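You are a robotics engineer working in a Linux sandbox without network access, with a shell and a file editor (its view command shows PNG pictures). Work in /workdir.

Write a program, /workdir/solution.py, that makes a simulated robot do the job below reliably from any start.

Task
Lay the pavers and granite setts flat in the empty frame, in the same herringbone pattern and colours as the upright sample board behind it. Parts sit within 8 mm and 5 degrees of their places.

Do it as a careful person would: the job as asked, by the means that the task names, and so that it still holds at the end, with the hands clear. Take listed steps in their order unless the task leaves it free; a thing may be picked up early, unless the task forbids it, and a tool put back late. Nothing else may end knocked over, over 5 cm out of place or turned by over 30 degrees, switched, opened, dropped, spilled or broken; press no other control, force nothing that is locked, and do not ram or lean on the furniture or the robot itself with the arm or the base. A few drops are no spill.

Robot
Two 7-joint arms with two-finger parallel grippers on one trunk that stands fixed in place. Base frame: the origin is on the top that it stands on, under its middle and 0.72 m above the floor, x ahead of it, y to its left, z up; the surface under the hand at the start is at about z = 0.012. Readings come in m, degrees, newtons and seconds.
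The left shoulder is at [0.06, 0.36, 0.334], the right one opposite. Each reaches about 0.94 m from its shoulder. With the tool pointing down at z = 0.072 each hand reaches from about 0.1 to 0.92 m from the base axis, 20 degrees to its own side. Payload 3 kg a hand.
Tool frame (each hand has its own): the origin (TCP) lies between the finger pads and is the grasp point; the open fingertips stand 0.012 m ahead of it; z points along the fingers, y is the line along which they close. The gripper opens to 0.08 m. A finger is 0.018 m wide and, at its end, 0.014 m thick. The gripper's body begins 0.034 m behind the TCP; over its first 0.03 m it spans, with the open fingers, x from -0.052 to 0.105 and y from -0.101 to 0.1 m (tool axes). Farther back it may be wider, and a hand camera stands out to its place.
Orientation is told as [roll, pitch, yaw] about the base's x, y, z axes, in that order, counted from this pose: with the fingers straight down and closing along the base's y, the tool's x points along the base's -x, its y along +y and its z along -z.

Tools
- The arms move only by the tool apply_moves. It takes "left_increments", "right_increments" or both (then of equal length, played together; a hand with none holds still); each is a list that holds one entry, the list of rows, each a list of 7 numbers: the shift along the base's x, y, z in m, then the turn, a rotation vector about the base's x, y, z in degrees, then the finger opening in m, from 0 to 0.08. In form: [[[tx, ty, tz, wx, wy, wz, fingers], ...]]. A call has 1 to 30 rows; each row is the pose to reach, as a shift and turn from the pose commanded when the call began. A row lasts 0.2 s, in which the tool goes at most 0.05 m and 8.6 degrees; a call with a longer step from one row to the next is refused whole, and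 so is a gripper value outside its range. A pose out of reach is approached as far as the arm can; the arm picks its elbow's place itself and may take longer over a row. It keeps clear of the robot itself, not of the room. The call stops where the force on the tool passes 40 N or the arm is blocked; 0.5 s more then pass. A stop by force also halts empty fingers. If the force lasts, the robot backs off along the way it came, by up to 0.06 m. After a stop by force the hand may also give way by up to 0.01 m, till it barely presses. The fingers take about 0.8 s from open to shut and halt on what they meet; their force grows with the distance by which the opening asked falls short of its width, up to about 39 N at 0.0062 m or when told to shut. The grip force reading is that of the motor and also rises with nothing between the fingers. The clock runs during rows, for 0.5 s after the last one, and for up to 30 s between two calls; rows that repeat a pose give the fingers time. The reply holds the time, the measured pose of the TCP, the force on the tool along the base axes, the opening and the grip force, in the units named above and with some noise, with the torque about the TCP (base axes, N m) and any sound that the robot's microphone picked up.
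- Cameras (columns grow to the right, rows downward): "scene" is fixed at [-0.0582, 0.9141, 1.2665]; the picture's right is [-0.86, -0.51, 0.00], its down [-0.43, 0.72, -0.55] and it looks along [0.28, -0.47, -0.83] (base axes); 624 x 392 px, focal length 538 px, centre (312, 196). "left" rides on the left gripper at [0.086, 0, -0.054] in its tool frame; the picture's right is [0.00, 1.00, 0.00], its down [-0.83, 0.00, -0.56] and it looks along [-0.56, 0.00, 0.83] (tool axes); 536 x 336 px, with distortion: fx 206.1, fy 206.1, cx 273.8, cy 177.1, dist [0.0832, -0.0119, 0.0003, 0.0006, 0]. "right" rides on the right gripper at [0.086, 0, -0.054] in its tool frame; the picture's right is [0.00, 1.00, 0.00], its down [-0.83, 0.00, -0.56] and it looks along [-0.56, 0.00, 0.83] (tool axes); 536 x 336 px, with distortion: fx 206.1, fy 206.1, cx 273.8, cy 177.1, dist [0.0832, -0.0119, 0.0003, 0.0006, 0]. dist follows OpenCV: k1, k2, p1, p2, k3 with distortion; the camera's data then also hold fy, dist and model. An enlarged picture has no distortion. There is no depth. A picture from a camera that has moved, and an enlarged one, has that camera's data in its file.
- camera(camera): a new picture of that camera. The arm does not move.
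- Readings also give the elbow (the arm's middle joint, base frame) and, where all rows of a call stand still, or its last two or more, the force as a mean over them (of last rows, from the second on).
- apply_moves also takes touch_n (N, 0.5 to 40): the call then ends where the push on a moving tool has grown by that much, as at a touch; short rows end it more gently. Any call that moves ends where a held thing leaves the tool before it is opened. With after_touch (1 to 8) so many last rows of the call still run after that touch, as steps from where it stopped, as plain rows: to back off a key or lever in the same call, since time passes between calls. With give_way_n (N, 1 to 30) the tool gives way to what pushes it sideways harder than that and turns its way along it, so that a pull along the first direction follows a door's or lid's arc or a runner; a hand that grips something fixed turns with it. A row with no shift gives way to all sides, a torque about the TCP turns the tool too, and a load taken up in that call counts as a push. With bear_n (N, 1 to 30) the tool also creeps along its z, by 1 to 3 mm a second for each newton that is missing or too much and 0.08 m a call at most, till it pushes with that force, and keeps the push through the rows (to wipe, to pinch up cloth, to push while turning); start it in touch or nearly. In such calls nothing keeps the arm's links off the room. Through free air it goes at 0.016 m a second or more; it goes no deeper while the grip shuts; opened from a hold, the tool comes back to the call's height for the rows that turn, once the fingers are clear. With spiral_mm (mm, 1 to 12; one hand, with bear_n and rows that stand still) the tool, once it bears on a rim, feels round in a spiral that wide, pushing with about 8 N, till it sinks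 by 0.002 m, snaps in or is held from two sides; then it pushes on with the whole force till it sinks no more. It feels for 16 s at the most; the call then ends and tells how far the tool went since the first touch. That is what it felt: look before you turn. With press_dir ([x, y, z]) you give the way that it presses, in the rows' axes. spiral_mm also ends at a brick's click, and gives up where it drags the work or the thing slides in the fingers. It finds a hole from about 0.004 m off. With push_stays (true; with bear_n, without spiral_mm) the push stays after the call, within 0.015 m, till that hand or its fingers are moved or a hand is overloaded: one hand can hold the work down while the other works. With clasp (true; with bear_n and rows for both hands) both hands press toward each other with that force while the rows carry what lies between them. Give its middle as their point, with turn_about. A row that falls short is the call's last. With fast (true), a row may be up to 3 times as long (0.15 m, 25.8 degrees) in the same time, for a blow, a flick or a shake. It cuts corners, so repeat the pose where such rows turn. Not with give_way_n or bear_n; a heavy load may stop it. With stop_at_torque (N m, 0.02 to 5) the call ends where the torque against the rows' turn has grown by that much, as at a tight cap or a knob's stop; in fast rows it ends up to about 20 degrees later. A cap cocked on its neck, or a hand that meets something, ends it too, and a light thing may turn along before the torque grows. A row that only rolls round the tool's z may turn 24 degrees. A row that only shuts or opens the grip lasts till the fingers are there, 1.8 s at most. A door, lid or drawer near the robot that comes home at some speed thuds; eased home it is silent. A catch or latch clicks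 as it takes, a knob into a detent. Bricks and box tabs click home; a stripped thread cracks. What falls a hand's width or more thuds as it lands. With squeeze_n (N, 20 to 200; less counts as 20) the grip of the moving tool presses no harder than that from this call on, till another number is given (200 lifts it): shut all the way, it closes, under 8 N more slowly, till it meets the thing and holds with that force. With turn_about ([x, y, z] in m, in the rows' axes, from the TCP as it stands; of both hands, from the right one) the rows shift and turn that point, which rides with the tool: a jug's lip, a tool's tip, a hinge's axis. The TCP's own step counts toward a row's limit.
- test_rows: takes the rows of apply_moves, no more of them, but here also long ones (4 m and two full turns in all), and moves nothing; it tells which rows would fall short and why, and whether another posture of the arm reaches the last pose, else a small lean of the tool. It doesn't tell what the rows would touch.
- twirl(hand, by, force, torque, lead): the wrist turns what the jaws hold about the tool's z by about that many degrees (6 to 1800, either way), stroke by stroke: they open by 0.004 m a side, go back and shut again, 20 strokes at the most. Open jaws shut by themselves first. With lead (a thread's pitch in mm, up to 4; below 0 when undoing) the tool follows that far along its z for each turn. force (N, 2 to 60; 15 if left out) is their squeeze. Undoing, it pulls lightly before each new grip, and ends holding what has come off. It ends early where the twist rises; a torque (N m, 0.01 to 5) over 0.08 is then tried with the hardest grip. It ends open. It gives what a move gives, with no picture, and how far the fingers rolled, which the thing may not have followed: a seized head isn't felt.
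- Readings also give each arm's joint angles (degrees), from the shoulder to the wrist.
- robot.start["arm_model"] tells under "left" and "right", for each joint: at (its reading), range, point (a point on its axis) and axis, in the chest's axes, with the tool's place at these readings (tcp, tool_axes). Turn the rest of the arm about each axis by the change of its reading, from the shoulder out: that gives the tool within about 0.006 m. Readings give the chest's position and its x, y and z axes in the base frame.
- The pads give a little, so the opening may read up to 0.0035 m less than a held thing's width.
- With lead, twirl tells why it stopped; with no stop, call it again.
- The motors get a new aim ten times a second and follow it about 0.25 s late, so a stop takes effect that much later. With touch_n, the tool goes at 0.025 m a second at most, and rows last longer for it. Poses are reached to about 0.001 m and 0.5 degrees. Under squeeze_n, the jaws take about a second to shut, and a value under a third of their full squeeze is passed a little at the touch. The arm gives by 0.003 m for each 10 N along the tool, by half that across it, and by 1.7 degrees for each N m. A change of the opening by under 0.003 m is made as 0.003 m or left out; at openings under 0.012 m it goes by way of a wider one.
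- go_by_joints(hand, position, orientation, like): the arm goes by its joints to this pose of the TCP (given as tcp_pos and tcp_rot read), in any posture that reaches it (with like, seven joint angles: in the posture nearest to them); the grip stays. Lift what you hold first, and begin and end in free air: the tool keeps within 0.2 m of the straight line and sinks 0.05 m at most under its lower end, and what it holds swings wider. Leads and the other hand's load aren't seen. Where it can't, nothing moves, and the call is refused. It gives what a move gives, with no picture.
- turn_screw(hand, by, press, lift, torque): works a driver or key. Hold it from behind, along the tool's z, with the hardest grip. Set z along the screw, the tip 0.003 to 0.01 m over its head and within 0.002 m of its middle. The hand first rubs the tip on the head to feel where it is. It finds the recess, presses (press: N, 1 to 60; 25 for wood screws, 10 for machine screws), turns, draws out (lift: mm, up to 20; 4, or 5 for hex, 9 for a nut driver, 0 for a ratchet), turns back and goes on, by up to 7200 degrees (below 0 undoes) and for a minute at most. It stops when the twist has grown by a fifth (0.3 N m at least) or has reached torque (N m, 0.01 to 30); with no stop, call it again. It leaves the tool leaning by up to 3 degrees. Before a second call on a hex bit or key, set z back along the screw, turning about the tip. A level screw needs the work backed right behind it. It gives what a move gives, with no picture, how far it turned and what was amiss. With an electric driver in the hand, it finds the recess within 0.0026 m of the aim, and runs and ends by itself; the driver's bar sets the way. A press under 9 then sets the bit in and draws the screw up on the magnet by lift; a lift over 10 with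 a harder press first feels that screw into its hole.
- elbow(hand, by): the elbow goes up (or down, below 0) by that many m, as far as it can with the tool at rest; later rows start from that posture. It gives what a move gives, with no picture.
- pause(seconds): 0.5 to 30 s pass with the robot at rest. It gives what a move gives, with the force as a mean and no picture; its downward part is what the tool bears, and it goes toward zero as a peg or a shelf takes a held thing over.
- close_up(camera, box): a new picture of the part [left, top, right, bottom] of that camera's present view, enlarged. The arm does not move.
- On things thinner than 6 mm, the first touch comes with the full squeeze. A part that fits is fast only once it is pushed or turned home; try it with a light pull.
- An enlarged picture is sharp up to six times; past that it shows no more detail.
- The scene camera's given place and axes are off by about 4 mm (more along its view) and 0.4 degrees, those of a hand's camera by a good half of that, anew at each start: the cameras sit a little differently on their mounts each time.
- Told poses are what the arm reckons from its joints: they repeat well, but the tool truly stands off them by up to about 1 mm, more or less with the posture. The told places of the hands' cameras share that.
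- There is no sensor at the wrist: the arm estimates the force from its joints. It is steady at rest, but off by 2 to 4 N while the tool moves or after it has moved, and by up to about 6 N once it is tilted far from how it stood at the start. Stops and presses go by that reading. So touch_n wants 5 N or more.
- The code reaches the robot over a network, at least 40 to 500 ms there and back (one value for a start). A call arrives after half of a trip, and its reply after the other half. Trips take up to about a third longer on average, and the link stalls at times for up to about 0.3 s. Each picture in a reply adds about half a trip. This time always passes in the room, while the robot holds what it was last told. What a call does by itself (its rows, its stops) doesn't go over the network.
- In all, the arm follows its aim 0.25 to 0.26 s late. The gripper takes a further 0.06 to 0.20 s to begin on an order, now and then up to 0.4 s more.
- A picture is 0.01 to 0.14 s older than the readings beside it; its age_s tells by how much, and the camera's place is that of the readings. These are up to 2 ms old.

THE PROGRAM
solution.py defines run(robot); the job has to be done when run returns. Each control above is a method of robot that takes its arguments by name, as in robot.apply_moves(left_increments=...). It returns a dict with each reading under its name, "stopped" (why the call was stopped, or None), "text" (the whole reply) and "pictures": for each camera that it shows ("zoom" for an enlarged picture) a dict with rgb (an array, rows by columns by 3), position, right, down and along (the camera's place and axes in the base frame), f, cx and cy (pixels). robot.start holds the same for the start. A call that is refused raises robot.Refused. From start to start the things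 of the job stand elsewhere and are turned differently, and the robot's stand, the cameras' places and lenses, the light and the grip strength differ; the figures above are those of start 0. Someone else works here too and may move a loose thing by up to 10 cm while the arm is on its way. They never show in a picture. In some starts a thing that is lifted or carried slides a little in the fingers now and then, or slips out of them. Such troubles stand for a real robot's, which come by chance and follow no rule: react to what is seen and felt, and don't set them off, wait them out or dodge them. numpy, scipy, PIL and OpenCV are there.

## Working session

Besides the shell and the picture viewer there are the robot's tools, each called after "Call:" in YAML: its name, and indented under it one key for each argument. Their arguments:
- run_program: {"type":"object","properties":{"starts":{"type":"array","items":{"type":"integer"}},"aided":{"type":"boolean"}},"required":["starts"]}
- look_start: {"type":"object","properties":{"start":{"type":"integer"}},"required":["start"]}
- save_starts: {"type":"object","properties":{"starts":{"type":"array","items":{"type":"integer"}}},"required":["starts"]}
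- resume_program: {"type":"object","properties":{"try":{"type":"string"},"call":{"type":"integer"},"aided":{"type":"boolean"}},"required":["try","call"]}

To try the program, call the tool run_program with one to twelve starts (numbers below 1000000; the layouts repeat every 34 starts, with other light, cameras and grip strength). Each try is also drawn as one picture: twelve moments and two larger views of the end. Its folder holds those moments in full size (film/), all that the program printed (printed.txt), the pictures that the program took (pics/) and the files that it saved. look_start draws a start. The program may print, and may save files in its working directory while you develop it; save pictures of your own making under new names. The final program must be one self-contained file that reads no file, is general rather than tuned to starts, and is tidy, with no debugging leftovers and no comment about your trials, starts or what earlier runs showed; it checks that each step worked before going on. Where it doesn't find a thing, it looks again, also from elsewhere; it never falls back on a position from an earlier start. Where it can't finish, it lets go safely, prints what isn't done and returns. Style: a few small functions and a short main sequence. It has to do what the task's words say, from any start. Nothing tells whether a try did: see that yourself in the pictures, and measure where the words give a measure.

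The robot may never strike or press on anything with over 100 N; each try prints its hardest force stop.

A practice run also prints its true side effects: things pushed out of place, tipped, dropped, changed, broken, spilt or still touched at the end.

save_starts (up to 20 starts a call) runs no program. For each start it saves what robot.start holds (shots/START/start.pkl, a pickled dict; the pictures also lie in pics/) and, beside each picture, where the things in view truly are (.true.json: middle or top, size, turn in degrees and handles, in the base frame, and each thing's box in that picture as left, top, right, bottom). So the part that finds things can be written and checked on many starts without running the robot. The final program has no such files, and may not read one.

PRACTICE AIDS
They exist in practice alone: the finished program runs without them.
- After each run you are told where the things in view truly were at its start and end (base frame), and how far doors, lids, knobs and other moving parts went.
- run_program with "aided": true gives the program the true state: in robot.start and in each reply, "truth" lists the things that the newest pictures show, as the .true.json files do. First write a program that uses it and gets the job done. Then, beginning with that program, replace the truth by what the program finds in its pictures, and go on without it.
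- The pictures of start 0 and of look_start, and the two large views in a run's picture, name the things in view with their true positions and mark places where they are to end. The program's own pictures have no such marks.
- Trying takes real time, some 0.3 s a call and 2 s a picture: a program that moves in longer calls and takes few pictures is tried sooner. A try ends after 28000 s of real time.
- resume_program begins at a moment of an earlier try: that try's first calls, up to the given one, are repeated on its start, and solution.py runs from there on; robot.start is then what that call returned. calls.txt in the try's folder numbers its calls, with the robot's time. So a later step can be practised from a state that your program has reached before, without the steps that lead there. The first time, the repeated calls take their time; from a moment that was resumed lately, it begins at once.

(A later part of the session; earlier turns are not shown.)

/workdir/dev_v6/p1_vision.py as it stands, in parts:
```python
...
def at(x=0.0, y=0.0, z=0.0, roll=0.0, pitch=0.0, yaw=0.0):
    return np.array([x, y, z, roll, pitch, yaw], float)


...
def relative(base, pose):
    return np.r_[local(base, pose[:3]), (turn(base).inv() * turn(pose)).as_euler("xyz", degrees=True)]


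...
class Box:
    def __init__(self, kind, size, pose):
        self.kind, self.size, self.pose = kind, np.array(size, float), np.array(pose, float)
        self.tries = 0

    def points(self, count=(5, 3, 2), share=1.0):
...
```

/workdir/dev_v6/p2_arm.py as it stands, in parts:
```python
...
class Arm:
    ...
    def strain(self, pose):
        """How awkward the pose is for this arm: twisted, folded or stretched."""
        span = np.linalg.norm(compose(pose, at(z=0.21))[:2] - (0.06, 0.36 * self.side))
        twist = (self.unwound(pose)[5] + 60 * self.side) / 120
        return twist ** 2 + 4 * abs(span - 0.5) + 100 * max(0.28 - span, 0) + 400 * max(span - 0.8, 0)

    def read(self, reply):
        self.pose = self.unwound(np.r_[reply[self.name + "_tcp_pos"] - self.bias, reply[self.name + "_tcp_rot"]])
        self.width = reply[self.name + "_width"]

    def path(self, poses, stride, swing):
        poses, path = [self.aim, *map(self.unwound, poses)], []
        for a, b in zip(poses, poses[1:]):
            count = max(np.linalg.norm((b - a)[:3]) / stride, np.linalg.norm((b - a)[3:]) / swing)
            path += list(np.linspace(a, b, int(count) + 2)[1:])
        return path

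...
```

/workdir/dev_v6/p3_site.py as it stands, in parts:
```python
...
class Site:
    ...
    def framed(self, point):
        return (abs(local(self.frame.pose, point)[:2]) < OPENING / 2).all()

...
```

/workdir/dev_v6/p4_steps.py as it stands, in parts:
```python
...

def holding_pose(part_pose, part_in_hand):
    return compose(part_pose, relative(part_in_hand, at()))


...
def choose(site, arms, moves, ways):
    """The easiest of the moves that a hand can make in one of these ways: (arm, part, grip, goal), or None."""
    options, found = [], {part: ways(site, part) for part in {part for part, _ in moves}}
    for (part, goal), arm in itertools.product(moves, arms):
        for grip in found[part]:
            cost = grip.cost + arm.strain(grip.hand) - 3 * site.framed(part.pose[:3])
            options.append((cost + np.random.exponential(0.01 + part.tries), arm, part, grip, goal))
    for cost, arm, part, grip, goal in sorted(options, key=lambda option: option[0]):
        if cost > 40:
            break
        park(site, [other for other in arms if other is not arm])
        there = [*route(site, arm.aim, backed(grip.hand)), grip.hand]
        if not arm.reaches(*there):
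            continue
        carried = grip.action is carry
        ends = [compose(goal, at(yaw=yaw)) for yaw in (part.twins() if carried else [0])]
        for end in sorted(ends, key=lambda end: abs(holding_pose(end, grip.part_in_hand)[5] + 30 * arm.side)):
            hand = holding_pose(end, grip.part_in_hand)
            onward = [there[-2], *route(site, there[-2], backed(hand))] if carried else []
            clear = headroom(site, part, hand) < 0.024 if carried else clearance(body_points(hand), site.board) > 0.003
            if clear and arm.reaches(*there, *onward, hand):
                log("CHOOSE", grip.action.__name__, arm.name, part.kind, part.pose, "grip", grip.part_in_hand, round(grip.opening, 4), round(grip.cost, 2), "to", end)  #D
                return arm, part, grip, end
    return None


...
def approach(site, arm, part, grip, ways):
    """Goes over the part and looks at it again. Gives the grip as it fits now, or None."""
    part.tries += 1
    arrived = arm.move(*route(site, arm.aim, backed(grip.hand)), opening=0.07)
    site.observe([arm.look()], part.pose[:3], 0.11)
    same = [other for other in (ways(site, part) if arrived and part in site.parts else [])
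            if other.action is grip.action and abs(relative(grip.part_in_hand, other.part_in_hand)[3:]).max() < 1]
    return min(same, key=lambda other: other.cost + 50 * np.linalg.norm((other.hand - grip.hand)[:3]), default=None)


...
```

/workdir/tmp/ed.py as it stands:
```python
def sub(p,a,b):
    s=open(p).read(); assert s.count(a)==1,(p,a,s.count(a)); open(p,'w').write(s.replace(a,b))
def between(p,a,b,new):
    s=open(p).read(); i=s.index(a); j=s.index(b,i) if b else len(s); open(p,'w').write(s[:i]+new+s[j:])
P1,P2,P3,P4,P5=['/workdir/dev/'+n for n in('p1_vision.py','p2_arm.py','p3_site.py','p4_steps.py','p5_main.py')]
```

View /workdir/tmp/m1.png

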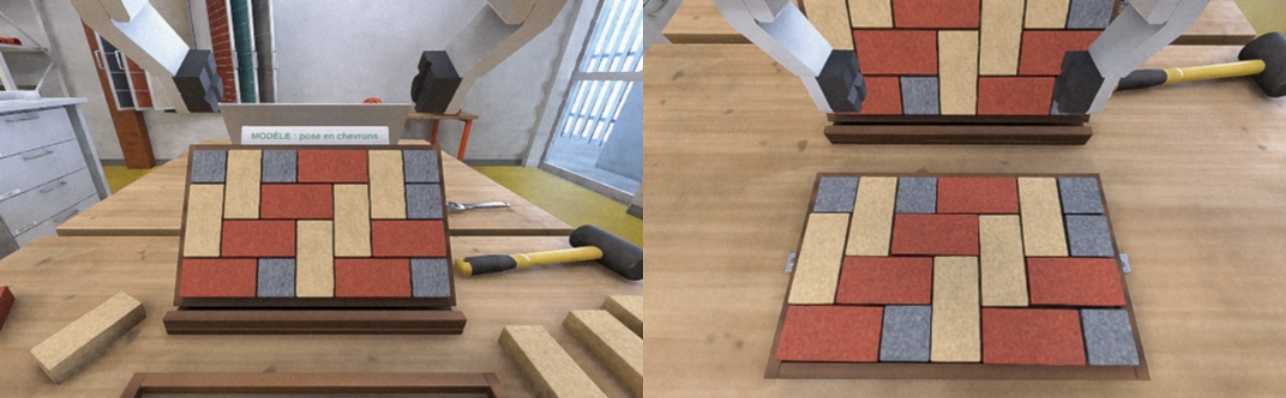

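```bash
cd /workdir && n=$(grep -n "CHOOSE grips left beige \[0.3292" runs/021_start41/log.txt | cut -d: -f1); sed -n "$n,+32p" runs/021_start41/log.txt | cut -c1-210; n=$(grep -n "CHOOSE grips right red \[0.3455" runs/021_start41/log.txt | head -1| cut -d: -f1); sed -n "$n,+10p" runs/021_start41/log.txt | cut -c1-210
```

```text
CHOOSE grips left beige [0.3292 0.4285 0.015 0 0 89.07] grip [0.0122 0 -0.0105 0 0 -180] 0.064 0.23 to [0.4749 -0.0539 0.027 0 0 179.8]
MOVE layings
  left to [0.3294 0.4407 0.1155 0 0 -90.93] 0.07 err [-0.2004 0.3301 -0.5 -0.2 0 0.2321] w 0.0697 [0.4, -0.8, 0.1]  708.7
  picture 79
  kept beige [0.3293 0.4286 0.015 0 0 88.89] 0.78 TRUE [-0.7  0.6  0.  -0.1] t0
  left to [0.3295 0.4409 0.0515 0 0 -91.11] 0.064 err [-0.0719 0.0645 29.2 -0.2 -0.1 0.3129] w 0.0638 [1.1, 1.6, 0.0]  711.1
  left to [0.3295 0.4409 0.13 -0.2 -0.1 -90.8] 0.064 err [-1 0 -0.4 0 0.1 0.2] w 0.0638 [-0.3, 0.3, -1.9]  712.7
  left to [0.3295 0.4409 0.1299 -0.2 -0.08 -90.76] 0.08 err [-0.3 0.6 -0.02 0 -0.02 0.06] w 0.0799 [-0.8, 0.2, -1.6]  714.7
  picture 80
  kept beige [0.3294 0.4284 0.015 0 0 89.07] 0.79 TRUE [-0.6  0.4  0.   0.1] t0
  left to [0.3294 0.4411 0.13 -0.2 -0.084 -90.75] 0.08 err [-0.24 0.48 -0.1 0 -0.016 0.048] w 0.0799 [-0.8, 0.1, -1.7]  716.9
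  left to [0.4749 -0.0539 0.13 -0.2 -0.0872 -90.74] 0.08 err [-0.2355 -0.1015 0.12 0 -0.0128 0.0384] w 0.0799 [0.2, 0.7, -1.2]  721.6
  picture 81
  kept beige [0.4248 -0.0047 0.027 0 0 0.1156] 0.92 TRUE [-1.2 -2.7  0.   0.1] t0
PUT beige [147.1 -481.7 -12 0 0 89.26] True left 6
CHOOSE grips left beige [0.3294 0.4284 0.015 0 0 89.07] grip [0.0245 0 -0.0105 0 0 -180] 0.064 0.92 to [0.4749 -0.0539 0.027 0 0 179.8]
MOVE layings
  left to [0.3298 0.4528 0.1155 0 0 -90.93] 0.07 err [-0.0217 0.3958 0.4 0.2 0.1 0.1321] w 0.0697 [0.2, 0.6, -1.0]  728.5
  picture 82
  kept beige [0.3294 0.4287 0.015 0 0 89.02] 0.78 TRUE [-0.6  0.7  0.   0. ] t0
  left to [0.3296 0.4409 0.0515 0 0 -90.98] 0.064 err [-0.147 4.513 25.6 0.2 -0.1 0.0837] w 0.0638 [-0.6, -0.3, -0.4]  730.9
  left to [0.3295 0.4454 0.13 0.2 -0.1 -90.9] 0.064 err [0.1 -0.9 0.2 0 0.1 0] w 0.0638 [-1.6, 2.0, -2.5]  733.1
  left to [0.3295 0.4454 0.13 0.2 -0.08 -90.9] 0.08 err [0.1 -0.9 0.16 -0 0.08 0] w 0.0799 [-1.6, 1.9, -2.5]  735.1
  picture 83
  kept beige [0.3295 0.4286 0.015 0 0 89.05] 0.79 TRUE [-0.5  0.6  0.   0. ] t0
  left to [0.3295 0.4453 0.1301 0.2 -0.064 -90.9] 0.08 err [0.08 -0.72 0.128 -0 0.064 0] w 0.0799 [-1.5, 1.9, -2.5]  737.3
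  left to [0.4749 -0.0539 0.1301 0.2 -0.0512 -90.9] 0.08 err [-0.0355 0.5985 0.1024 -0 -0.0488 0] w 0.0799 [-1.4, -0.3, -0.4]  743.0
  picture 84
  kept beige [0.4251 -0.0048 0.027 0 0 0.5012] 0.92 TRUE [-0.9 -2.8  0.   0.5] t0
PUT beige [147 -482 -12 0 0 89.24] True left 6
CHOOSE grips left beige [0.3295 0.4286 0.015 0 0 89.05] grip [0.0122 0 -0.0105 0 0 -180] 0.064 0.23 to [0.4749 -0.0539 0.027 0 0 179.8]
MOVE layings
  left to [0.3297 0.4408 0.1155 0 0 -90.95] 0.07 err [-0.026 0.6964 0 0 0 -0.0464] w 0.0697 [0.2, 1.3, -2.6]  749.9
CHOOSE grips right red [0.3455 -0.4237 0.015 0 0 24.07] grip [0 0 -0.0105 0 0 0] 0.064 0.0 to [0.3491 0.1775 0.027 0 0 89.81]
MOVE layings
  right to [0.3455 -0.4237 0.1155 0 0 24.07] 0.07 err [0.6219 -0.1674 0.3 0.1 0 0.1252] w 0.0697 [-0.1, 0.5, 0.1]  409.6
  picture 48
  kept red [0.3453 -0.4235 0.015 0 0 24.27] 0.88 TRUE [-1.7 -0.5  0.   0.3] t0
  right to [0.3453 -0.4235 0.0515 0 0 24.27] 0.064 err [0.1943 -0.4427 19.2 0.2 0.1 -0.0726] w 0.0638 [-0.4, 0.4, 0.5]  412.3
  right to [0.3455 -0.4239 0.13 0.2 0.1 24.2] 0.064 err [0 0 -0.2 -0.1 0 0.1] w 0.0638 [-1.3, 0.3, 0.2]  414.5
  right to [0.3455 -0.4239 0.13 0.18 0.1 24.22] 0.08 err [0.2 0.1 -0.06 -0.08 -0 0.08] w 0.0796 [-1.3, 0.2, 0.3]  416.4
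  picture 49
  kept red [0.3457 -0.4233 0.015 0 0 24.05] 0.88 TRUE [-1.3 -0.3  0.   0. ] t0
  kept red [0.3995 -0.3186 0.015 0 0 -16.29] 0.79 TRUE [-1.5 -0.6  0.   0.7] t0
```

```bash
cd /workdir && grep -E " (708|709|711)\.[0-9] s" runs/021_start41/calls.txt; echo; for f in runs/01[3-9]_*/log.txt runs/021_*/log.txt; do grep -v STOP $f | grep -E "^  (left|right) to" | awk -v f=$f '{s=$0; sub(/.*err \[/,"",s); split(s,a," "); if (a[1]^2+a[2]^2+a[3]^2>9) print f, $0}' | cut -c6-150; done | head -40; cat > dev/t_top.py <<'E'
def run(robot):
    arm = Arm(robot, "left"); arm.opening = 0.064
    print(robot.start["left_joint angles"], robot.start["left_elbow"], [j["range"] for j in robot.start["arm_model"]["left"]["joints"]] if "arm_model" in robot.start and "joints" in robot.start["arm_model"]["left"] else "")
    rows = arm.rows(arm.path([at(0.3295, 0.4409, 0.0515, yaw=-91.11)] * 2, 0.04, 7.5))
    print(robot.test_rows(**rows)["text"][:600])
    print(robot.apply_moves(**rows)["text"][:1500])
    arm.read(robot.pause(seconds=0.5)); arm.aim = arm.pose
    rows = arm.rows(arm.path([at(0.3295, 0.4409, 0.0515, yaw=-91.11)] * 2, 0.005, 7.5))
    print(robot.test_rows(**rows)["text"][:600])
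    print(robot.apply_moves(**rows)["text"][:1500])
E
python3 dev/build.py /workdir/dev/t_top.py
```

```text
352 708.7 s apply_moves
353 709.1 s close_up
354 711.1 s apply_moves

013_start12/log.txt   left to [0.3024 0.4202 0.0915 0 0 22.4] 0 err [0.7043 0.4135 -12.1 -0.1 -0.2 0.0991] w 0.0499 [0.0, 0.1, -2.1]  427.0
013_start12/log.txt   left to [0.488 -0.0535 0.0915 0 0 0.0127] 0 err [-183.5 474 -9.5 0 0.2 22.49] w 0.0499 [-0.6, 0.0, -2.4]  427.7
013_start12/log.txt   left to [0.488 -0.0535 0.0915 0 0 0.0127] 0 err [-182.7 475 -5.2 0 0.2 22.49] w 0.0499 [0.2, -0.5, -2.9]  428.5
013_start12/log.txt   left to [0.3024 0.4202 0.0915 0 0 22.4] 0 err [4.404 0.7135 -0.6 0 0.2 0.0991] w 0.0499 [-0.1, -0.8, -2.3]  429.5
013_start12/log.txt   left to [0.3026 0.4203 0.0637 -0 -0.0663 22.4] 0 err [4.212 0.6344 27.2 0 0.2663 0.0991] w 0.0499 [-0.2, -0.7, -2.3]  431.0
013_start12/log.txt   left to [0.3027 0.4204 0.13 0.016 0.0296 22.44] 0.0579 err [0.6199 0.414 -49.5 -0.016 0.1704 0.0634] w 0.058 [-0.3, -1.2, 1
013_start12/log.txt   left to [0.302 0.4205 0.0915 0 0 23.55] 0 err [0.4401 0.0076 -12.4 -0.1 0.2 -0.0514] w 0.0499 [0.0, -0.6, -2.7]  459.5
013_start12/log.txt   left to [0.488 -0.0535 0.0915 0 0 0.0127] 0 err [-184.1 474.7 -9.3 -0.1 0.2 23.49] w 0.0499 [0.0, -0.7, -3.0]  460.3
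013_start12/log.txt   left to [0.488 -0.0535 0.0915 0 0 0.0127] 0 err [-182.4 474.5 -5.8 -0.1 0.2 23.49] w 0.0499 [0.7, 0.5, -3.3]  461.0
013_start12/log.txt   left to [0.302 0.4205 0.0915 0 0 23.55] 0 err [5.04 0.8076 -0.2 0.1 0.6 -0.0514] w 0.0499 [1.0, 1.1, -3.0]  462.0
013_start12/log.txt   left to [0.3018 0.4204 0.064 0 0.085 23.55] 0 err [5.02 0.986 27.31 0.1 0.515 -0.0514] w 0.0499 [1.0, 1.1, -2.9]  463.6
013_start12/log.txt   left to [0.3017 0.4205 0.13 -0.072 0.0904 23.53] 0.0579 err [0.8688 0.4311 -52.7 -0.028 0.1096 -0.0329] w 0.058 [0.9, -0.8,
013_start12/log.txt   left to [0.301 0.4208 0.0915 0 0 23.16] 0 err [2.367 0.5471 -12.4 -0.2 -0.1 0.14] w 0.0499 [0.4, -0.6, -2.5]  492.6
013_start12/log.txt   left to [0.488 -0.0535 0.0915 0 0 0.0127] 0 err [-183.1 475.4 -8.3 -0.2 -0.1 23.29] w 0.0499 [-0.2, 0.3, -2.9]  493.4
013_start12/log.txt   left to [0.488 -0.0535 0.0915 0 0 0.0127] 0 err [-181.7 475.4 -3.4 0 0.3 22.79] w 0.0499 [-0.2, 0.6, -1.7]  494.1
013_start12/log.txt   left to [0.301 0.4208 0.0915 0 0 23.16] 0 err [5.567 1.147 -0.6 0 0.3 -0.26] w 0.0499 [-0.2, 0.6, -2.3]  495.1
013_start12/log.txt   left to [0.3009 0.4207 0.0637 -0 -0.0044 23.16] 0 err [5.831 1.117 27.1 0 0.3044 -0.36] w 0.0499 [-0.2, 0.6, -2.3]  496.7
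013_start12/log.txt   left to [0.3009 0.4209 0.13 -0 0.0692 23.21] 0.0579 err [0.6356 0.2868 -52.8 0 0.2308 0.0896] w 0.058 [-0.1, -0.5, 1.1]  50
013_start12/log.txt   left to [0.3014 0.4214 0.0915 0 0 23.05] 0 err [0.688 0.3763 -12.5 0.2 -0.2 -0.0494] w 0.0499 [-0.2, 0.0, -2.8]  525.1
013_start12/log.txt   left to [0.488 -0.0535 0.0915 0 0 0.0127] 0 err [-184.1 475.1 -9.3 0 0.4 22.99] w 0.0499 [-0.5, -0.2, -3.1]  525.9
013_start12/log.txt   left to [0.488 -0.0535 0.0915 0 0 0.0127] 0 err [-183.3 475.7 -5.3 0 0.4 22.99] w 0.0499 [-1.1, 0.4, -3.7]  526.7
013_start12/log.txt   left to [0.3014 0.4214 0.0915 0 0 23.05] 0 err [4.488 1.676 -0.8 0 0.5 -0.0494] w 0.0499 [0.1, -0.5, -3.4]  527.6
013_start12/log.txt   left to [0.3015 0.4214 0.0635 -0 0.038 23.05] 0 err [4.322 0.5481 27.24 0 0.362 -0.0494] w 0.0499 [0.1, -0.2, -3.7]  529.2
013_start12/log.txt   left to [0.3017 0.4215 0.13 -0 0.1483 23.03] 0.0579 err [0.9139 0.6308 -51.2 0.1 0.1517 -0.0316] w 0.058 [-1.1, -0.9, 0.7] 
013_start3/log.txt   right to [0.3477 -0.3954 0.0515 0 0 6.135] 0.064 err [0.1158 0.1521 19 0.2 -0.1 -0.3345] w 0.064 [-0.8, 2.2, -0.5]  654.9
013_start5/log.txt   right to [0.3272 -0.4521 0.0515 0 0 -27.37] 0.064 err [0.0959 0.232 27.9 0 0.1 -0.1315] w 0.0637 [-0.5, -0.3, -1.1]  328.4
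013_start5/log.txt   left to [0.3245 0.4678 0.0515 0 0 30.79] 0.064 err [-0.9322 -0.6442 21.9 -0.1 0.1 0.1097] w 0.0637 [0.3, -1.3, 1.3]  511.1
013_start5/log.txt   left to [0.3498 -0.1542 0.13 0.1 -0.3 -88.4] 0.014 err [-1.3 1.7 -3.9 -0.1 0.2 -0.1] w 0.0137 [-0.2, -0.5, 0.4]  793.9
013_start9/log.txt   right to [0.581 -0.2304 0.13 -0.1 -14.9 71.3] 0.014 err [-2 -0.7 -4.4 0.1 0.1 0] w 0.0137 [-1.6, -1.3, -1.0]  485.9
013_start9/log.txt   right to [0.3445 -0.4189 0.0515 0 0 15.78] 0.064 err [0.0552 -0.1824 18.9 0.1 0.2 -0.1836] w 0.0638 [-2.5, 0.4, -0.4]  596.8
014_start13/log.txt   left to [0.5824 0.3276 0.13 0.2 -0.1 -87.8] 0.014 err [-2.4 2.2 -3 -0.2 0.1 0.1] w 0.014 [1.8, -0.2, 0.7]  489.6
014_start13/log.txt   right to [0.5786 -0.2309 0.0424 -0.1 0 78.82] 0.014 err [2.34 1.846 -0.4 0.1 -0.3 0.0839] w 0.0144 [1.4, 5.1, 8.1]  544.7
014_start13/log.txt   right to [0.5809 -0.2291 0.13 0 -0.3 78.9] 0.014 err [-2.5 -1.9 -3.4 0.2 0.2 0.1] w 0.0144 [0.0, -0.9, -0.1]  546.2
014_start14/log.txt   left to [0.644 0.3463 0.13 0.3 -15.02 -95.64] 0.014 err [-0.3712 -0.0576 -3.8 -0.2 0.02 -0.057] w 0.0141 [1.5, 1.0, -1.8]  
014_start15/log.txt   left to [0.3278 0.4595 0.0515 0 0 -8.918] 0.064 err [0.5115 -0.6825 21.1 0.2 0.3 0.2182] w 0.064 [1.0, 1.8, 2.3]  323.4
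014_start15/log.txt   left to [0.3277 0.4595 0.0515 0 0 -8.46] 0.064 err [-0.4376 0.5106 21.5 0 0.1 -0.0402] w 0.064 [2.3, -0.2, -0.1]  576.6
014_start15/log.txt   left to [0.3288 0.4589 0.0515 0 0 -188.3] 0.064 err [-0.4516 0.2941 19.7 0 -0.2 -0.3106] w 0.064 [1.0, -1.6, 0.7]  591.0
014_start16/log.txt   left to [0.5041 0.103 0.13 -0.04 0.22 -91.36] 0.014 err [-0.9296 0.1303 -4.2 0.04 -0.22 0.055] w 0.0143 [0.5, -0.2, -0.9]  
014_start17/log.txt   right to [0.2154 0.2387 0.0255 0 0 76.82] 0.064 err [0.3817 -0.277 26.1 0 -0.1 -0.0222] w 0.064 [-1.0, -0.6, 1.2]  536.6
014_start17/log.txt   right to [0.2153 0.2388 0.0515 0 0 76.31] 0.064 err [-0.921 -1.474 18.8 -0.1 0.1 -0.2136] w 0.064 [-0.4, -1.1, 0.1]  568.8
938 lines
```

Call:
resume_program:
  try: "021_start41"
  call: 353

```text
start 41: the program ran to its end; ended at 714 s after 5 calls; force stops 0; side effects: none; picture: runs/024_start41/film.png
truly, at the start (base frame, m): granite sett middle [0.245, 0.084, 0.015], turned -102.0 degrees; beige paver middle [0.596, -0.4, 0.015], turned -1.0 degrees; beige paver middle [0.547, -0.216, 0.015], turned 1.0 degrees; granite sett middle [0.243, 0.009, 0.015], turned -78.0 degrees; red paver middle [0.448, 0.398, 0.015], turned 2.0 degrees; red paver middle [0.611, 0.51, 0.015], turned 35.0 degrees; red paver middle [0.378, 0.308, 0.015], turned 1.0 degrees; red paver middle [0.424, -0.222, 0.015], turned -12.0 degrees; beige paver middle [0.33, 0.428, 0.015], turned -91.0 degrees; beige paver middle [0.599, 0.337, 0.015], turned -27.0 degrees; beige paver middle [0.571, -0.322, 0.015], turned 1.0 degrees; granite sett middle [0.226, -0.068, 0.015], turned -91.0 degrees; granite sett middle [0.191, 0.17, 0.015], turned -111.0 degrees; red paver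 middle [0.347, -0.423, 0.015], turned 24.0 degrees; red paver middle [0.401, -0.318, 0.015], turned -17.0 degrees; granite sett middle [0.272, -0.16, 0.015], turned -10.0 degrees
truly, at the end (base frame, m): granite sett middle [0.245, 0.084, 0.015], turned -102.0 degrees; beige paver middle [0.426, -0.002, 0.027], turned 0.0 degrees; beige paver middle [0.478, 0.154, 0.027], turned -1.0 degrees; granite sett middle [0.243, 0.009, 0.015], turned -78.0 degrees; red paver middle [0.503, 0.025, 0.027], turned -90.0 degrees; red paver middle [0.453, 0.076, 0.027], turned 89.0 degrees; red paver middle [0.378, 0.308, 0.015], turned 1.0 degrees; red paver middle [0.401, 0.129, 0.027], turned 89.0 degrees; granite sett middle [0.168, 0.073, 0.015], turned -88.0 degrees; beige paver middle [0.33, 0.428, 0.015], turned -91.0 degrees; beige paver middle [0.427, 0.207, 0.027], turned 0.0 degrees; beige paver middle [0.376, 0.049, 0.027], turned 1.0 degrees; granite sett middle [0.503, 0.102, 0.027], turned -1.0 degrees; granite sett middle [0.504, 0.204, 0.027], turned -180.0 degrees; red paver middle [0.35, 0.179, 0.027], turned 89.0 degrees; red paver middle [0.401, -0.318, 0.015], turned -17.0 degrees
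[30.0, -25.1, -64.0, 173.3, -52.5, 28.8, -73.4] [0.009, 0.4749, 0.6353] 
left hand would fall short: row 2, 3 (row 2: the arm would meet the robot's body; short by 0.03 m and 0.0 degrees; another posture of the arm reaches the last pose)
clock: 711.0
left_tcp_pos: [0.3294, 0.4424, 0.0826]
left_tcp_rot: [-0.2, -0.2, -90.7]
left_contact_force: [0.5, 2.2, 0.1]
left_wrist_torque: [-0.37, 0.05, 0.21]
left_width: 0.0638
left_finger_force: 0.0
left_joint angles: [39.9, -9.9, -71.0, 173.6, -43.6, 13.6, -78.7]
left_elbow: [0.0889, 0.4371, 0.65]
left hand out of reach, approached as far as the arm can: row 2 (row 2: the arm would meet the robot's body; short by 0.03 m and 0.0 degrees)
right_tcp_pos: [0.3597, -0.6003, 0.3502]
right_tcp_rot: [-0.1, 0.0, -0.1]
right_contact_force: [-0.8, 1.6, 1.0]
right_wrist_torque: [-0.13, 0.01, 0.04]
right_width: 0.0799
right_finger_force: 0.0
right_joint angles: [-13.4, -32.5, -22.8, 145.2, -13.2, 65.7, -27.3]
right_elbow: [-0.0499, -0.3671, 0.6411]
left joints allow a turn about the tool's z of: [0.0, -190.0]
chest position: [-0.0, -0.0, 0.3339]
chest axes: [[1.0, -0.0001, 0.0], [0.0001, 1.0, 0.0], [0.0, 0.0, 1.0]]
left hand would fall short: row 1, 2, 3, 4, 5, 6, 7, 8 (row 1: the arm would meet the robot's body; short by 0.004 m and 0.0 degrees; another posture of the arm reaches the last pose)
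clock: 713.9
left_tcp_pos: [0.3294, 0.4416, 0.0825]
left_tcp_rot: [-0.2, -0.1, -90.7]
left_contact_force: [0.3, 1.8, -0.1]
left_wrist_torque: [-0.3, 0.11, 0.15]
left_width: 0.0638
left_finger_force: 0.1
left_joint angles: [40.1, -9.7, -70.9, 173.6, -43.5, 13.5, -78.6]
left_elbow: [0.09, 0.4369, 0.6498]
left hand out of reach, approached as far as the arm can: row 1 (row 1: the arm would meet the robot's body; short by 0.004 m and 0.0 degrees)
right_tcp_pos: [0.36, -0.5998, 0.3502]
right_tcp_rot: [-0.1, 0.0, 0.0]
right_contact_force: [-0.9, 1.5, 1.2]
right_wrist_torque: [-0.07, 0.0, 0.07]
right_width: 0.0799
right_finger_force: 0.0
right_joint angles: [-13.3, -32.5, -22.7, 145.2, -13.2, 65.7, -27.3]
right_elbow: [-0.0499, -0.3671, 0.6411]
left joints allow a turn about the tool's z of: [0.0, -190.0]
chest position: [-0.0, -0.0, 0.3339]
chest axes: [[1.0, 0.0, 0.0], [0.0, 1.0, 0.0], [0.0, 0.0, 1.0]]
```

```bash
cd /workdir && cat runs/024_start41/printed.txt | cut -c1-700
```

```text
[30.0, -25.1, -64.0, 173.3, -52.5, 28.8, -73.4] [0.009, 0.4749, 0.6353] 
left hand would fall short: row 2, 3 (row 2: the arm would meet the robot's body; short by 0.03 m and 0.0 degrees; another posture of the arm reaches the last pose)
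clock: 711.0
left_tcp_pos: [0.3294, 0.4424, 0.0826]
left_tcp_rot: [-0.2, -0.2, -90.7]
left_contact_force: [0.5, 2.2, 0.1]
left_wrist_torque: [-0.37, 0.05, 0.21]
left_width: 0.0638
left_finger_force: 0.0
left_joint angles: [39.9, -9.9, -71.0, 173.6, -43.6, 13.6, -78.7]
left_elbow: [0.0889, 0.4371, 0.65]
left hand out of reach, approached as far as the arm can: row 2 (row 2: the arm would meet the robot's body; short by 0.03 m and 0.0 degrees)
right_tcp_pos: [0.3597, -0.6003, 0.3502]
right_tcp_rot: [-0.1, 0.0, -0.1]
right_contact_force: [-0.8, 1.6, 1.0]
right_wrist_torque: [-0.13, 0.01, 0.04]
right_width: 0.0799
right_finger_force: 0.0
right_joint angles: [-13.4, -32.5, -22.8, 145.2, -13.2, 65.7, -27.3]
right_elbow: [-0.0499, -0.3671, 0.6411]
left joints allow a turn about the tool's z of: [0.0, -190.0]
chest position: [-0.0, -0.0, 0.3339]
chest axes: [[1.0, -0.0001, 0.0], [0.0001, 1.0, 0.0], [0.0, 0.0, 1.0]]
left hand would fall short: row 1, 2, 3, 4, 5, 6, 7, 8 (row 1: the arm would meet the robot's body; short by 0.004 m and 0.0 degrees; another posture of the arm reaches the last pose)
clock: 713.9
left_tcp_pos: [0.3294, 0.4416, 0.0825]
left_tcp_rot: [-0.2, -0.1, -90.7]
left_contact_force: [0.3, 1.8, -0.1]
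left_wrist_torque: [-0.3, 0.11, 0.15]
left_width: 0.0638
left_finger_force: 0.1
left_joint angles: [40.1, -9.7, -70.9, 173.6, -43.5, 13.5, -78.6]
left_elbow: [0.09, 0.4369, 0.6498]
left hand out of reach, approached as far as the arm can: row 1 (row 1: the arm would meet the robot's body; short by 0.004 m and 0.0 degrees)
right_tcp_pos: [0.36, -0.5998, 0.3502]
right_tcp_rot: [-0.1, 0.0, 0.0]
right_contact_force: [-0.9, 1.5, 1.2]
right_wrist_torque: [-0.07, 0.0, 0.07]
right_width: 0.0799
right_finger_force: 0.0
right_joint angles: [-13.3, -32.5, -22.7, 145.2, -13.2, 65.7, -27.3]
right_elbow: [-0.0499, -0.3671, 0.6411]
left joints allow a turn about the tool's z of: [0.0, -190.0]
chest position: [-0.0, -0.0, 0.3339]
chest axes: [[1.0, 0.0, 0.0], [0.0, 1.0, 0.0], [0.0, 0.0, 1.0]]
```

```bash
cd /workdir/tmp && python3 - <<'E'
from ed import *
sub(P2,"100 * max(0.28 - span, 0)","100 * max(0.31 - span, 0)")
sub(P1,"        self.tries = 0\n","        self.tried = []\n")
sub(P4,"    part.tries += 1\n","    part.tried.append((arm, grip))\n")
sub(P4,'''            cost = grip.cost + arm.strain(grip.hand) - 3 * site.framed(part.pose[:3])
            options.append((cost + np.random.exponential(0.01 + part.tries), arm, part, grip, goal))
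''','''            repeats = sum(other_arm is arm and alike(other, grip) for other_arm, other in part.tried)
            cost = grip.cost + arm.strain(grip.hand) + 3 * repeats - 3 * site.framed(part.pose[:3])
            options.append((cost, arm, part, grip, goal))
''')
sub(P4,'''    same = [other for other in (ways(site, part) if arrived and part in site.parts else [])
            if other.action is grip.action and abs(relative(grip.part_in_hand, other.part_in_hand)[3:]).max() < 1]
''','''    same = [other for other in (ways(site, part) if arrived and part in site.parts else []) if alike(other, grip)]
''')
sub(P4,'''def holding_pose(part_pose''','''def alike(grip, other):
    return grip.action is other.action and abs(relative(grip.part_in_hand, other.part_in_hand)[3:]).max() < 1


def holding_pose(part_pose''')
E
grep -n "tries" ../dev/p*.py; python3 ../dev/build.py
```

```text
984 lines
```

Call:
run_program:
  starts: [75,46,73,83,85,36,44,47]
  aided: true

```text
start 75: the program ran to its end; ended at 727 s after 423 calls; force stops 0; side effects: none; picture: runs/025_start75/film.png
truly, at the start (base frame, m): granite sett middle [0.245, 0.084, 0.015], turned -102.0 degrees; beige paver middle [0.596, -0.401, 0.015], turned -1.0 degrees; beige paver middle [0.547, -0.216, 0.015], turned 0.0 degrees; granite sett middle [0.243, 0.009, 0.015], turned -78.0 degrees; red paver middle [0.449, 0.398, 0.015], turned 2.0 degrees; red paver middle [0.612, 0.51, 0.015], turned 35.0 degrees; red paver middle [0.379, 0.307, 0.015], turned 0.0 degrees; red paver middle [0.424, -0.222, 0.015], turned -12.0 degrees; granite sett middle [0.168, 0.073, 0.015], turned -88.0 degrees; beige paver middle [0.33, 0.428, 0.015], turned -91.0 degrees; beige paver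 middle [0.599, 0.337, 0.015], turned -27.0 degrees; beige paver middle [0.571, -0.322, 0.015], turned 1.0 degrees; granite sett middle [0.225, -0.068, 0.015], turned -91.0 degrees; granite sett middle [0.191, 0.169, 0.015], turned -111.0 degrees; red paver middle [0.346, -0.423, 0.015], turned 24.0 degrees; red paver middle [0.401, -0.318, 0.015], turned -17.0 degrees
truly, at the end (base frame, m): granite sett middle [0.452, -0.104, 0.027], turned -180.0 degrees; beige paver middle [0.426, -0.001, 0.027], turned 0.0 degrees; beige paver middle [0.477, 0.153, 0.027], turned 0.0 degrees; granite sett middle [0.35, -0.104, 0.027], turned -92.0 degrees; red paver middle [0.504, 0.025, 0.027], turned -90.0 degrees; red paver middle [0.401, 0.128, 0.027], turned 90.0 degrees; red paver middle [0.348, -0.027, 0.027], turned -90.0 degrees; red paver middle [0.453, 0.076, 0.027], turned 90.0 degrees; granite sett middle [0.503, -0.105, 0.027], turned -90.0 degrees; beige paver middle [0.478, -0.052, 0.027], turned 0.0 degrees; beige paver middle [0.427, 0.205, 0.027], turned 0.0 degrees; beige paver middle [0.375, 0.05, 0.027], turned -1.0 degrees; granite sett middle [0.503, 0.101, 0.027], turned 0.0 degrees; granite sett middle [0.504, 0.205, 0.027], turned 180.0 degrees; red paver middle [0.349, 0.179, 0.027], turned 88.0 degrees; red paver middle [0.402, -0.079, 0.027], turned 90.0 degrees
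All parts are laid.

start 46: the program ran to its end; ended at 713 s after 447 calls; force stops 0; side effects: none; picture: runs/025_start46/film.png
truly, at the start (base frame, m): granite sett middle [0.21, 0.098, 0.015], turned -84.0 degrees; beige paver middle [0.563, -0.4, 0.015], turned 7.0 degrees; beige paver middle [0.569, -0.189, 0.015], turned 7.0 degrees; granite sett middle [0.215, 0.01, 0.015], turned -112.0 degrees; red paver middle [0.5, 0.408, 0.015], turned 10.0 degrees; red paver middle [0.643, 0.502, 0.015], turned -29.0 degrees; red paver middle [0.369, 0.284, 0.015], turned 14.0 degrees; red paver middle [0.38, -0.199, 0.015], turned -7.0 degrees; granite sett middle [0.222, 0.178, 0.015], turned -94.0 degrees; beige paver middle [0.291, 0.417, 0.015], turned 23.0 degrees; beige paver middle [0.589, 0.308, 0.015], turned -12.0 degrees; beige paver middle [0.546, -0.324, 0.015], turned 1.0 degrees; granite sett middle [0.232, -0.076, 0.015], turned -105.0 degrees; granite sett middle [0.231, 0.278, 0.015], turned -87.0 degrees; red paver middle [0.423, -0.389, 0.015], turned 10.0 degrees; red paver middle [0.403, -0.301, 0.015], turned -4.0 degrees
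truly, at the end (base frame, m): granite sett middle [0.503, 0.205, 0.027], turned -180.0 degrees; beige paver middle [0.376, 0.051, 0.027], turned 0.0 degrees; beige paver middle [0.478, 0.154, 0.027], turned -1.0 degrees; granite sett middle [0.503, -0.106, 0.027], turned 178.0 degrees; red paver middle [0.452, 0.076, 0.027], turned -90.0 degrees; red paver middle [0.503, 0.025, 0.027], turned -90.0 degrees; red paver middle [0.349, -0.025, 0.027], turned -90.0 degrees; red paver middle [0.401, -0.08, 0.027], turned -90.0 degrees; granite sett middle [0.348, 0.102, 0.027], turned 179.0 degrees; beige paver middle [0.478, -0.052, 0.027], turned 0.0 degrees; beige paver middle [0.427, 0.205, 0.027], turned 0.0 degrees; beige paver middle [0.427, 0.0, 0.027], turned 0.0 degrees; granite sett middle [0.504, 0.101, 0.027], turned 0.0 degrees; granite sett middle [0.349, -0.105, 0.027], turned 177.0 degrees; red paver middle [0.401, 0.127, 0.027], turned 90.0 degrees; red paver middle [0.35, 0.179, 0.027], turned 90.0 degrees
All parts are laid.

start 73: the program ran to its end; ended at 840 s after 462 calls; force stops 0; side effects: none; picture: runs/025_start73/film.png
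truly, at the start (base frame, m): granite sett middle [0.271, 0.037, 0.015], turned -60.0 degrees; beige paver middle [0.56, -0.48, 0.015], turned -22.0 degrees; beige paver middle [0.584, -0.271, 0.015], turned 17.0 degrees; granite sett middle [0.242, -0.045, 0.015], turned -114.0 degrees; red paver middle [0.376, 0.355, 0.015], turned 9.0 degrees; red paver middle [0.596, 0.427, 0.015], turned -100.0 degrees; red paver middle [0.345, 0.257, 0.015], turned -10.0 degrees; red paver middle [0.384, -0.27, 0.015], turned -4.0 degrees; granite sett middle [0.267, 0.135, 0.015], turned 104.0 degrees; beige paver middle [0.324, 0.469, 0.015], turned 31.0 degrees; beige paver middle [0.558, 0.257, 0.015], turned 26.0 degrees; beige paver middle [0.6, -0.358, 0.015], turned -9.0 degrees; granite sett middle [0.249, -0.122, 0.015], turned -91.0 degrees; granite sett middle [0.148, 0.196, 0.015], turned 107.0 degrees; red paver middle [0.328, -0.451, 0.015], turned -27.0 degrees; red paver middle [0.359, -0.355, 0.015], turned -7.0 degrees
truly, at the end (base frame, m): granite sett middle [0.452, -0.156, 0.027], turned -89.0 degrees; beige paver middle [0.427, 0.155, 0.027], turned -1.0 degrees; beige paver middle [0.477, 0.104, 0.027], turned 0.0 degrees; granite sett middle [0.35, 0.053, 0.027], turned 0.0 degrees; red paver middle [0.453, 0.026, 0.027], turned -90.0 degrees; red paver middle [0.504, -0.025, 0.027], turned -90.0 degrees; red paver middle [0.4, -0.129, 0.027], turned 90.0 degrees; red paver middle [0.402, 0.078, 0.027], turned 90.0 degrees; granite sett middle [0.349, -0.154, 0.027], turned 90.0 degrees; beige paver middle [0.477, -0.102, 0.027], turned -180.0 degrees; beige paver middle [0.426, -0.05, 0.027], turned 0.0 degrees; beige paver middle [0.376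, 0.002, 0.027], turned 0.0 degrees; granite sett middle [0.504, -0.154, 0.027], turned -90.0 degrees; granite sett middle [0.504, 0.052, 0.027], turned 0.0 degrees; red paver middle [0.348, -0.075, 0.027], turned 89.0 degrees; red paver middle [0.35, 0.129, 0.027], turned -90.0 degrees
All parts are laid.

start 83: the program ran to its end; ended at 829 s after 543 calls; force stops 0; side effects: none; picture: runs/025_start83/film.png
truly, at the start (base frame, m): granite sett middle [0.259, 0.193, 0.015], turned -103.0 degrees; beige paver middle [0.561, -0.328, 0.015], turned 17.0 degrees; beige paver middle [0.596, -0.106, 0.015], turned -8.0 degrees; granite sett middle [0.252, 0.1, 0.015], turned -96.0 degrees; red paver middle [0.473, 0.504, 0.015], turned 0.0 degrees; red paver middle [0.653, 0.574, 0.015], turned -5.0 degrees; red paver middle [0.329, 0.46, 0.015], turned -9.0 degrees; red paver middle [0.45, -0.093, 0.015], turned 30.0 degrees; granite sett middle [0.179, 0.248, 0.015], turned 49.0 degrees; beige paver middle [0.46, 0.586, 0.015], turned 17.0 degrees; beige paver middle [0.632, 0.393, 0.015], turned -24.0 degrees; beige paver middle [0.567, -0.233, 0.015], turned 14.0 degrees; granite sett middle [0.265, 0.026, 0.015], turned -93.0 degrees; granite sett middle [0.224, 0.352, 0.015], turned 140.0 degrees; red paver middle [0.418, -0.328, 0.015], turned 19.0 degrees; red paver middle [0.339, -0.198, 0.015], turned 13.0 degrees
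truly, at the end (base frame, m): granite sett middle [0.453, -0.004, 0.027], turned -90.0 degrees; beige paver middle [0.426, 0.306, 0.027], turned 0.0 degrees; beige paver middle [0.478, 0.048, 0.027], turned 0.0 degrees; granite sett middle [0.351, 0.203, 0.027], turned -180.0 degrees; red paver middle [0.402, 0.022, 0.027], turned -89.0 degrees; red paver middle [0.453, 0.176, 0.027], turned -90.0 degrees; red paver middle [0.348, 0.074, 0.027], turned -89.0 degrees; red paver middle [0.35, 0.28, 0.027], turned 90.0 degrees; granite sett middle [0.503, 0.203, 0.027], turned -90.0 degrees; beige paver middle [0.376, 0.151, 0.027], turned 0.0 degrees; beige paver middle [0.426, 0.1, 0.027], turned -1.0 degrees; beige paver middle [0.478, 0.254, 0.027], turned 0.0 degrees; granite sett middle [0.504, -0.005, 0.027], turned -91.0 degrees; granite sett middle [0.349, -0.003, 0.027], turned -178.0 degrees; red paver middle [0.503, 0.127, 0.027], turned 90.0 degrees; red paver middle [0.401, 0.229, 0.027], turned -90.0 degrees
All parts are laid.

start 85: the program ran to its end; ended at 669 s after 455 calls; force stops 0; side effects: none; picture: runs/025_start85/film.png
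truly, at the start (base frame, m): granite sett middle [0.223, 0.156, 0.015], turned -80.0 degrees; beige paver middle [0.593, -0.33, 0.015], turned -11.0 degrees; beige paver middle [0.564, -0.145, 0.015], turned -5.0 degrees; granite sett middle [0.203, 0.06, 0.015], turned -121.0 degrees; red paver middle [0.386, 0.457, 0.015], turned -11.0 degrees; red paver middle [0.545, 0.559, 0.015], turned 0.0 degrees; red paver middle [0.384, 0.35, 0.015], turned 11.0 degrees; red paver middle [0.407, -0.174, 0.015], turned 14.0 degrees; granite sett middle [0.216, 0.238, 0.015], turned 77.0 degrees; beige paver middle [0.387, 0.566, 0.015], turned 17.0 degrees; beige paver middle [0.636, 0.379, 0.015], turned 28.0 degrees; beige paver middle [0.54, -0.237, 0.015], turned -24.0 degrees; granite sett middle [0.183, -0.029, 0.015], turned 108.0 degrees; granite sett middle [0.134, 0.21, 0.015], turned -119.0 degrees; red paver middle [0.412, -0.358, 0.015], turned 30.0 degrees; red paver middle [0.409, -0.262, 0.015], turned 1.0 degrees
truly, at the end (base frame, m): granite sett middle [0.35, 0.151, 0.027], turned -180.0 degrees; beige paver middle [0.427, 0.255, 0.027], turned 0.0 degrees; beige paver middle [0.375, 0.1, 0.027], turned 0.0 degrees; granite sett middle [0.503, 0.15, 0.027], turned -180.0 degrees; red paver middle [0.401, 0.178, 0.027], turned -90.0 degrees; red paver middle [0.503, 0.073, 0.027], turned -90.0 degrees; red paver middle [0.348, 0.023, 0.027], turned -91.0 degrees; red paver middle [0.348, 0.228, 0.027], turned 89.0 degrees; granite sett middle [0.452, -0.057, 0.027], turned 1.0 degrees; beige paver middle [0.426, 0.047, 0.027], turned 0.0 degrees; beige paver middle [0.478, -0.003, 0.027], turned 0.0 degrees; beige paver middle [0.477, 0.202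, 0.027], turned 0.0 degrees; granite sett middle [0.503, -0.056, 0.027], turned -179.0 degrees; granite sett middle [0.349, -0.054, 0.027], turned 89.0 degrees; red paver middle [0.452, 0.126, 0.027], turned 90.0 degrees; red paver middle [0.401, -0.029, 0.027], turned 91.0 degrees
All parts are laid.

start 36: the program ran to its end; ended at 744 s after 477 calls; force stops 0; side effects: none; picture: runs/025_start36/film.png
truly, at the start (base frame, m): granite sett middle [0.226, 0.186, 0.015], turned -93.0 degrees; beige paver middle [0.539, -0.306, 0.015], turned 39.0 degrees; beige paver middle [0.54, -0.124, 0.015], turned -10.0 degrees; granite sett middle [0.259, 0.106, 0.015], turned -76.0 degrees; red paver middle [0.39, 0.498, 0.015], turned 0.0 degrees; red paver middle [0.592, 0.567, 0.015], turned -55.0 degrees; red paver middle [0.389, 0.418, 0.015], turned -10.0 degrees; red paver middle [0.409, -0.099, 0.015], turned -33.0 degrees; granite sett middle [0.247, 0.283, 0.015], turned -75.0 degrees; beige paver middle [0.47, 0.6, 0.015], turned 161.0 degrees; beige paver middle [0.623, 0.388, 0.015], turned -8.0 degrees; beige paver middle [0.543, -0.207, 0.015], turned -1.0 degrees; granite sett middle [0.24, 0.018, 0.015], turned -75.0 degrees; granite sett middle [0.277, 0.446, 0.015], turned -155.0 degrees; red paver middle [0.362, -0.313, 0.015], turned -22.0 degrees; red paver middle [0.369, -0.209, 0.015], turned -18.0 degrees
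truly, at the end (base frame, m): granite sett middle [0.503, 0.202, 0.027], turned 179.0 degrees; beige paver middle [0.427, 0.306, 0.027], turned 0.0 degrees; beige paver middle [0.426, 0.099, 0.027], turned 0.0 degrees; granite sett middle [0.349, 0.202, 0.027], turned -90.0 degrees; red paver middle [0.4, 0.022, 0.027], turned -90.0 degrees; red paver middle [0.503, 0.125, 0.027], turned -90.0 degrees; red paver middle [0.35, 0.073, 0.027], turned -91.0 degrees; red paver middle [0.348, 0.279, 0.027], turned -90.0 degrees; granite sett middle [0.453, -0.003, 0.027], turned -90.0 degrees; beige paver middle [0.478, 0.254, 0.027], turned 180.0 degrees; beige paver middle [0.477, 0.048, 0.027], turned 0.0 degrees; beige paver middle [0.374, 0.151, 0.027], turned 0.0 degrees; granite sett middle [0.503, -0.007, 0.027], turned -91.0 degrees; granite sett middle [0.347, -0.005, 0.027], turned 179.0 degrees; red paver middle [0.401, 0.229, 0.027], turned -90.0 degrees; red paver middle [0.452, 0.176, 0.027], turned -90.0 degrees
All parts are laid.

start 44: the program ran to its end; ended at 884 s after 498 calls; force stops 1, the hardest at 40 N; side effects: none; picture: runs/025_start44/film.png
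truly, at the start (base frame, m): granite sett middle [0.234, 0.093, 0.015], turned -95.0 degrees; beige paver middle [0.526, -0.424, 0.015], turned -105.0 degrees; beige paver middle [0.53, -0.205, 0.015], turned -9.0 degrees; granite sett middle [0.241, 0.013, 0.015], turned -80.0 degrees; red paver middle [0.415, 0.405, 0.015], turned 1.0 degrees; red paver middle [0.565, 0.493, 0.015], turned 142.0 degrees; red paver middle [0.361, 0.289, 0.015], turned 6.0 degrees; red paver middle [0.395, -0.196, 0.015], turned -36.0 degrees; granite sett middle [0.233, 0.184, 0.015], turned -87.0 degrees; beige paver middle [0.415, 0.498, 0.015], turned -176.0 degrees; beige paver middle [0.527, 0.31, 0.015], turned 22.0 degrees; beige paver middle [0.543, -0.291, 0.015], turned 16.0 degrees; granite sett middle [0.225, -0.063, 0.015], turned -78.0 degrees; granite sett middle [0.256, 0.333, 0.015], turned -81.0 degrees; red paver middle [0.374, -0.298, 0.015], turned 3.0 degrees; granite sett middle [0.285, -0.177, 0.015], turned 96.0 degrees
truly, at the end (base frame, m): granite sett middle [0.503, 0.204, 0.027], turned -180.0 degrees; beige paver middle [0.426, 0.204, 0.027], turned 180.0 degrees; beige paver middle [0.426, -0.001, 0.027], turned 1.0 degrees; granite sett middle [0.451, -0.104, 0.027], turned -90.0 degrees; red paver middle [0.4, -0.079, 0.027], turned -90.0 degrees; red paver middle [0.503, 0.024, 0.027], turned 90.0 degrees; red paver middle [0.348, -0.027, 0.027], turned -90.0 degrees; red paver middle [0.348, 0.178, 0.027], turned -90.0 degrees; granite sett middle [0.35, 0.1, 0.027], turned 180.0 degrees; beige paver middle [0.477, -0.053, 0.027], turned 180.0 degrees; beige paver middle [0.478, 0.153, 0.027], turned 0.0 degrees; beige paver middle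 [0.374, 0.049, 0.027], turned 0.0 degrees; granite sett middle [0.504, 0.102, 0.027], turned 0.0 degrees; granite sett middle [0.347, -0.103, 0.027], turned 90.0 degrees; red paver middle [0.401, 0.127, 0.027], turned 90.0 degrees; red paver middle [0.452, 0.076, 0.027], turned 90.0 degrees
All parts are laid.

start 47: the program ran to its end; ended at 857 s after 542 calls; force stops 0; side effects: none; picture: runs/025_start47/film.png
truly, at the start (base frame, m): granite sett middle [0.255, 0.09, 0.015], turned -86.0 degrees; beige paver middle [0.541, -0.409, 0.015], turned -32.0 degrees; beige paver middle [0.6, -0.189, 0.015], turned -55.0 degrees; granite sett middle [0.257, 0.014, 0.015], turned -84.0 degrees; red paver middle [0.391, 0.405, 0.015], turned -3.0 degrees; red paver middle [0.658, 0.473, 0.015], turned 24.0 degrees; red paver middle [0.435, 0.314, 0.015], turned 3.0 degrees; red paver middle [0.386, -0.217, 0.015], turned 2.0 degrees; granite sett middle [0.193, 0.169, 0.015], turned -107.0 degrees; beige paver middle [0.602, 0.289, 0.015], turned -133.0 degrees; beige paver middle [0.593, -0.306, 0.015], turned -3.0 degrees; granite sett middle [0.18, -0.023, 0.015], turned -74.0 degrees; granite sett middle [0.316, 0.273, 0.015], turned -81.0 degrees; red paver middle [0.412, -0.382, 0.015], turned -10.0 degrees; red paver middle [0.384, -0.297, 0.015], turned 0.0 degrees; granite sett middle [0.25, -0.159, 0.015], turned -71.0 degrees
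truly, at the end (base frame, m): granite sett middle [0.453, -0.104, 0.027], turned -88.0 degrees; beige paver middle [0.478, 0.155, 0.027], turned -180.0 degrees; beige paver middle [0.478, -0.051, 0.027], turned 180.0 degrees; granite sett middle [0.348, -0.105, 0.027], turned -88.0 degrees; red paver middle [0.401, 0.129, 0.027], turned -89.0 degrees; red paver middle [0.504, 0.027, 0.027], turned -90.0 degrees; red paver middle [0.453, 0.077, 0.027], turned -90.0 degrees; red paver middle [0.348, 0.18, 0.027], turned 90.0 degrees; granite sett middle [0.503, 0.206, 0.027], turned -180.0 degrees; beige paver middle [0.375, 0.052, 0.027], turned -1.0 degrees; beige paver middle [0.427, 0.0, 0.027], turned -1.0 degrees; beige paver middle [0.426, 0.205, 0.027], turned 0.0 degrees; granite sett middle [0.346, 0.103, 0.027], turned -90.0 degrees; granite sett middle [0.503, -0.104, 0.027], turned -178.0 degrees; red paver middle [0.402, -0.078, 0.027], turned 90.0 degrees; red paver middle [0.349, -0.026, 0.027], turned 90.0 degrees
All parts are laid.
```

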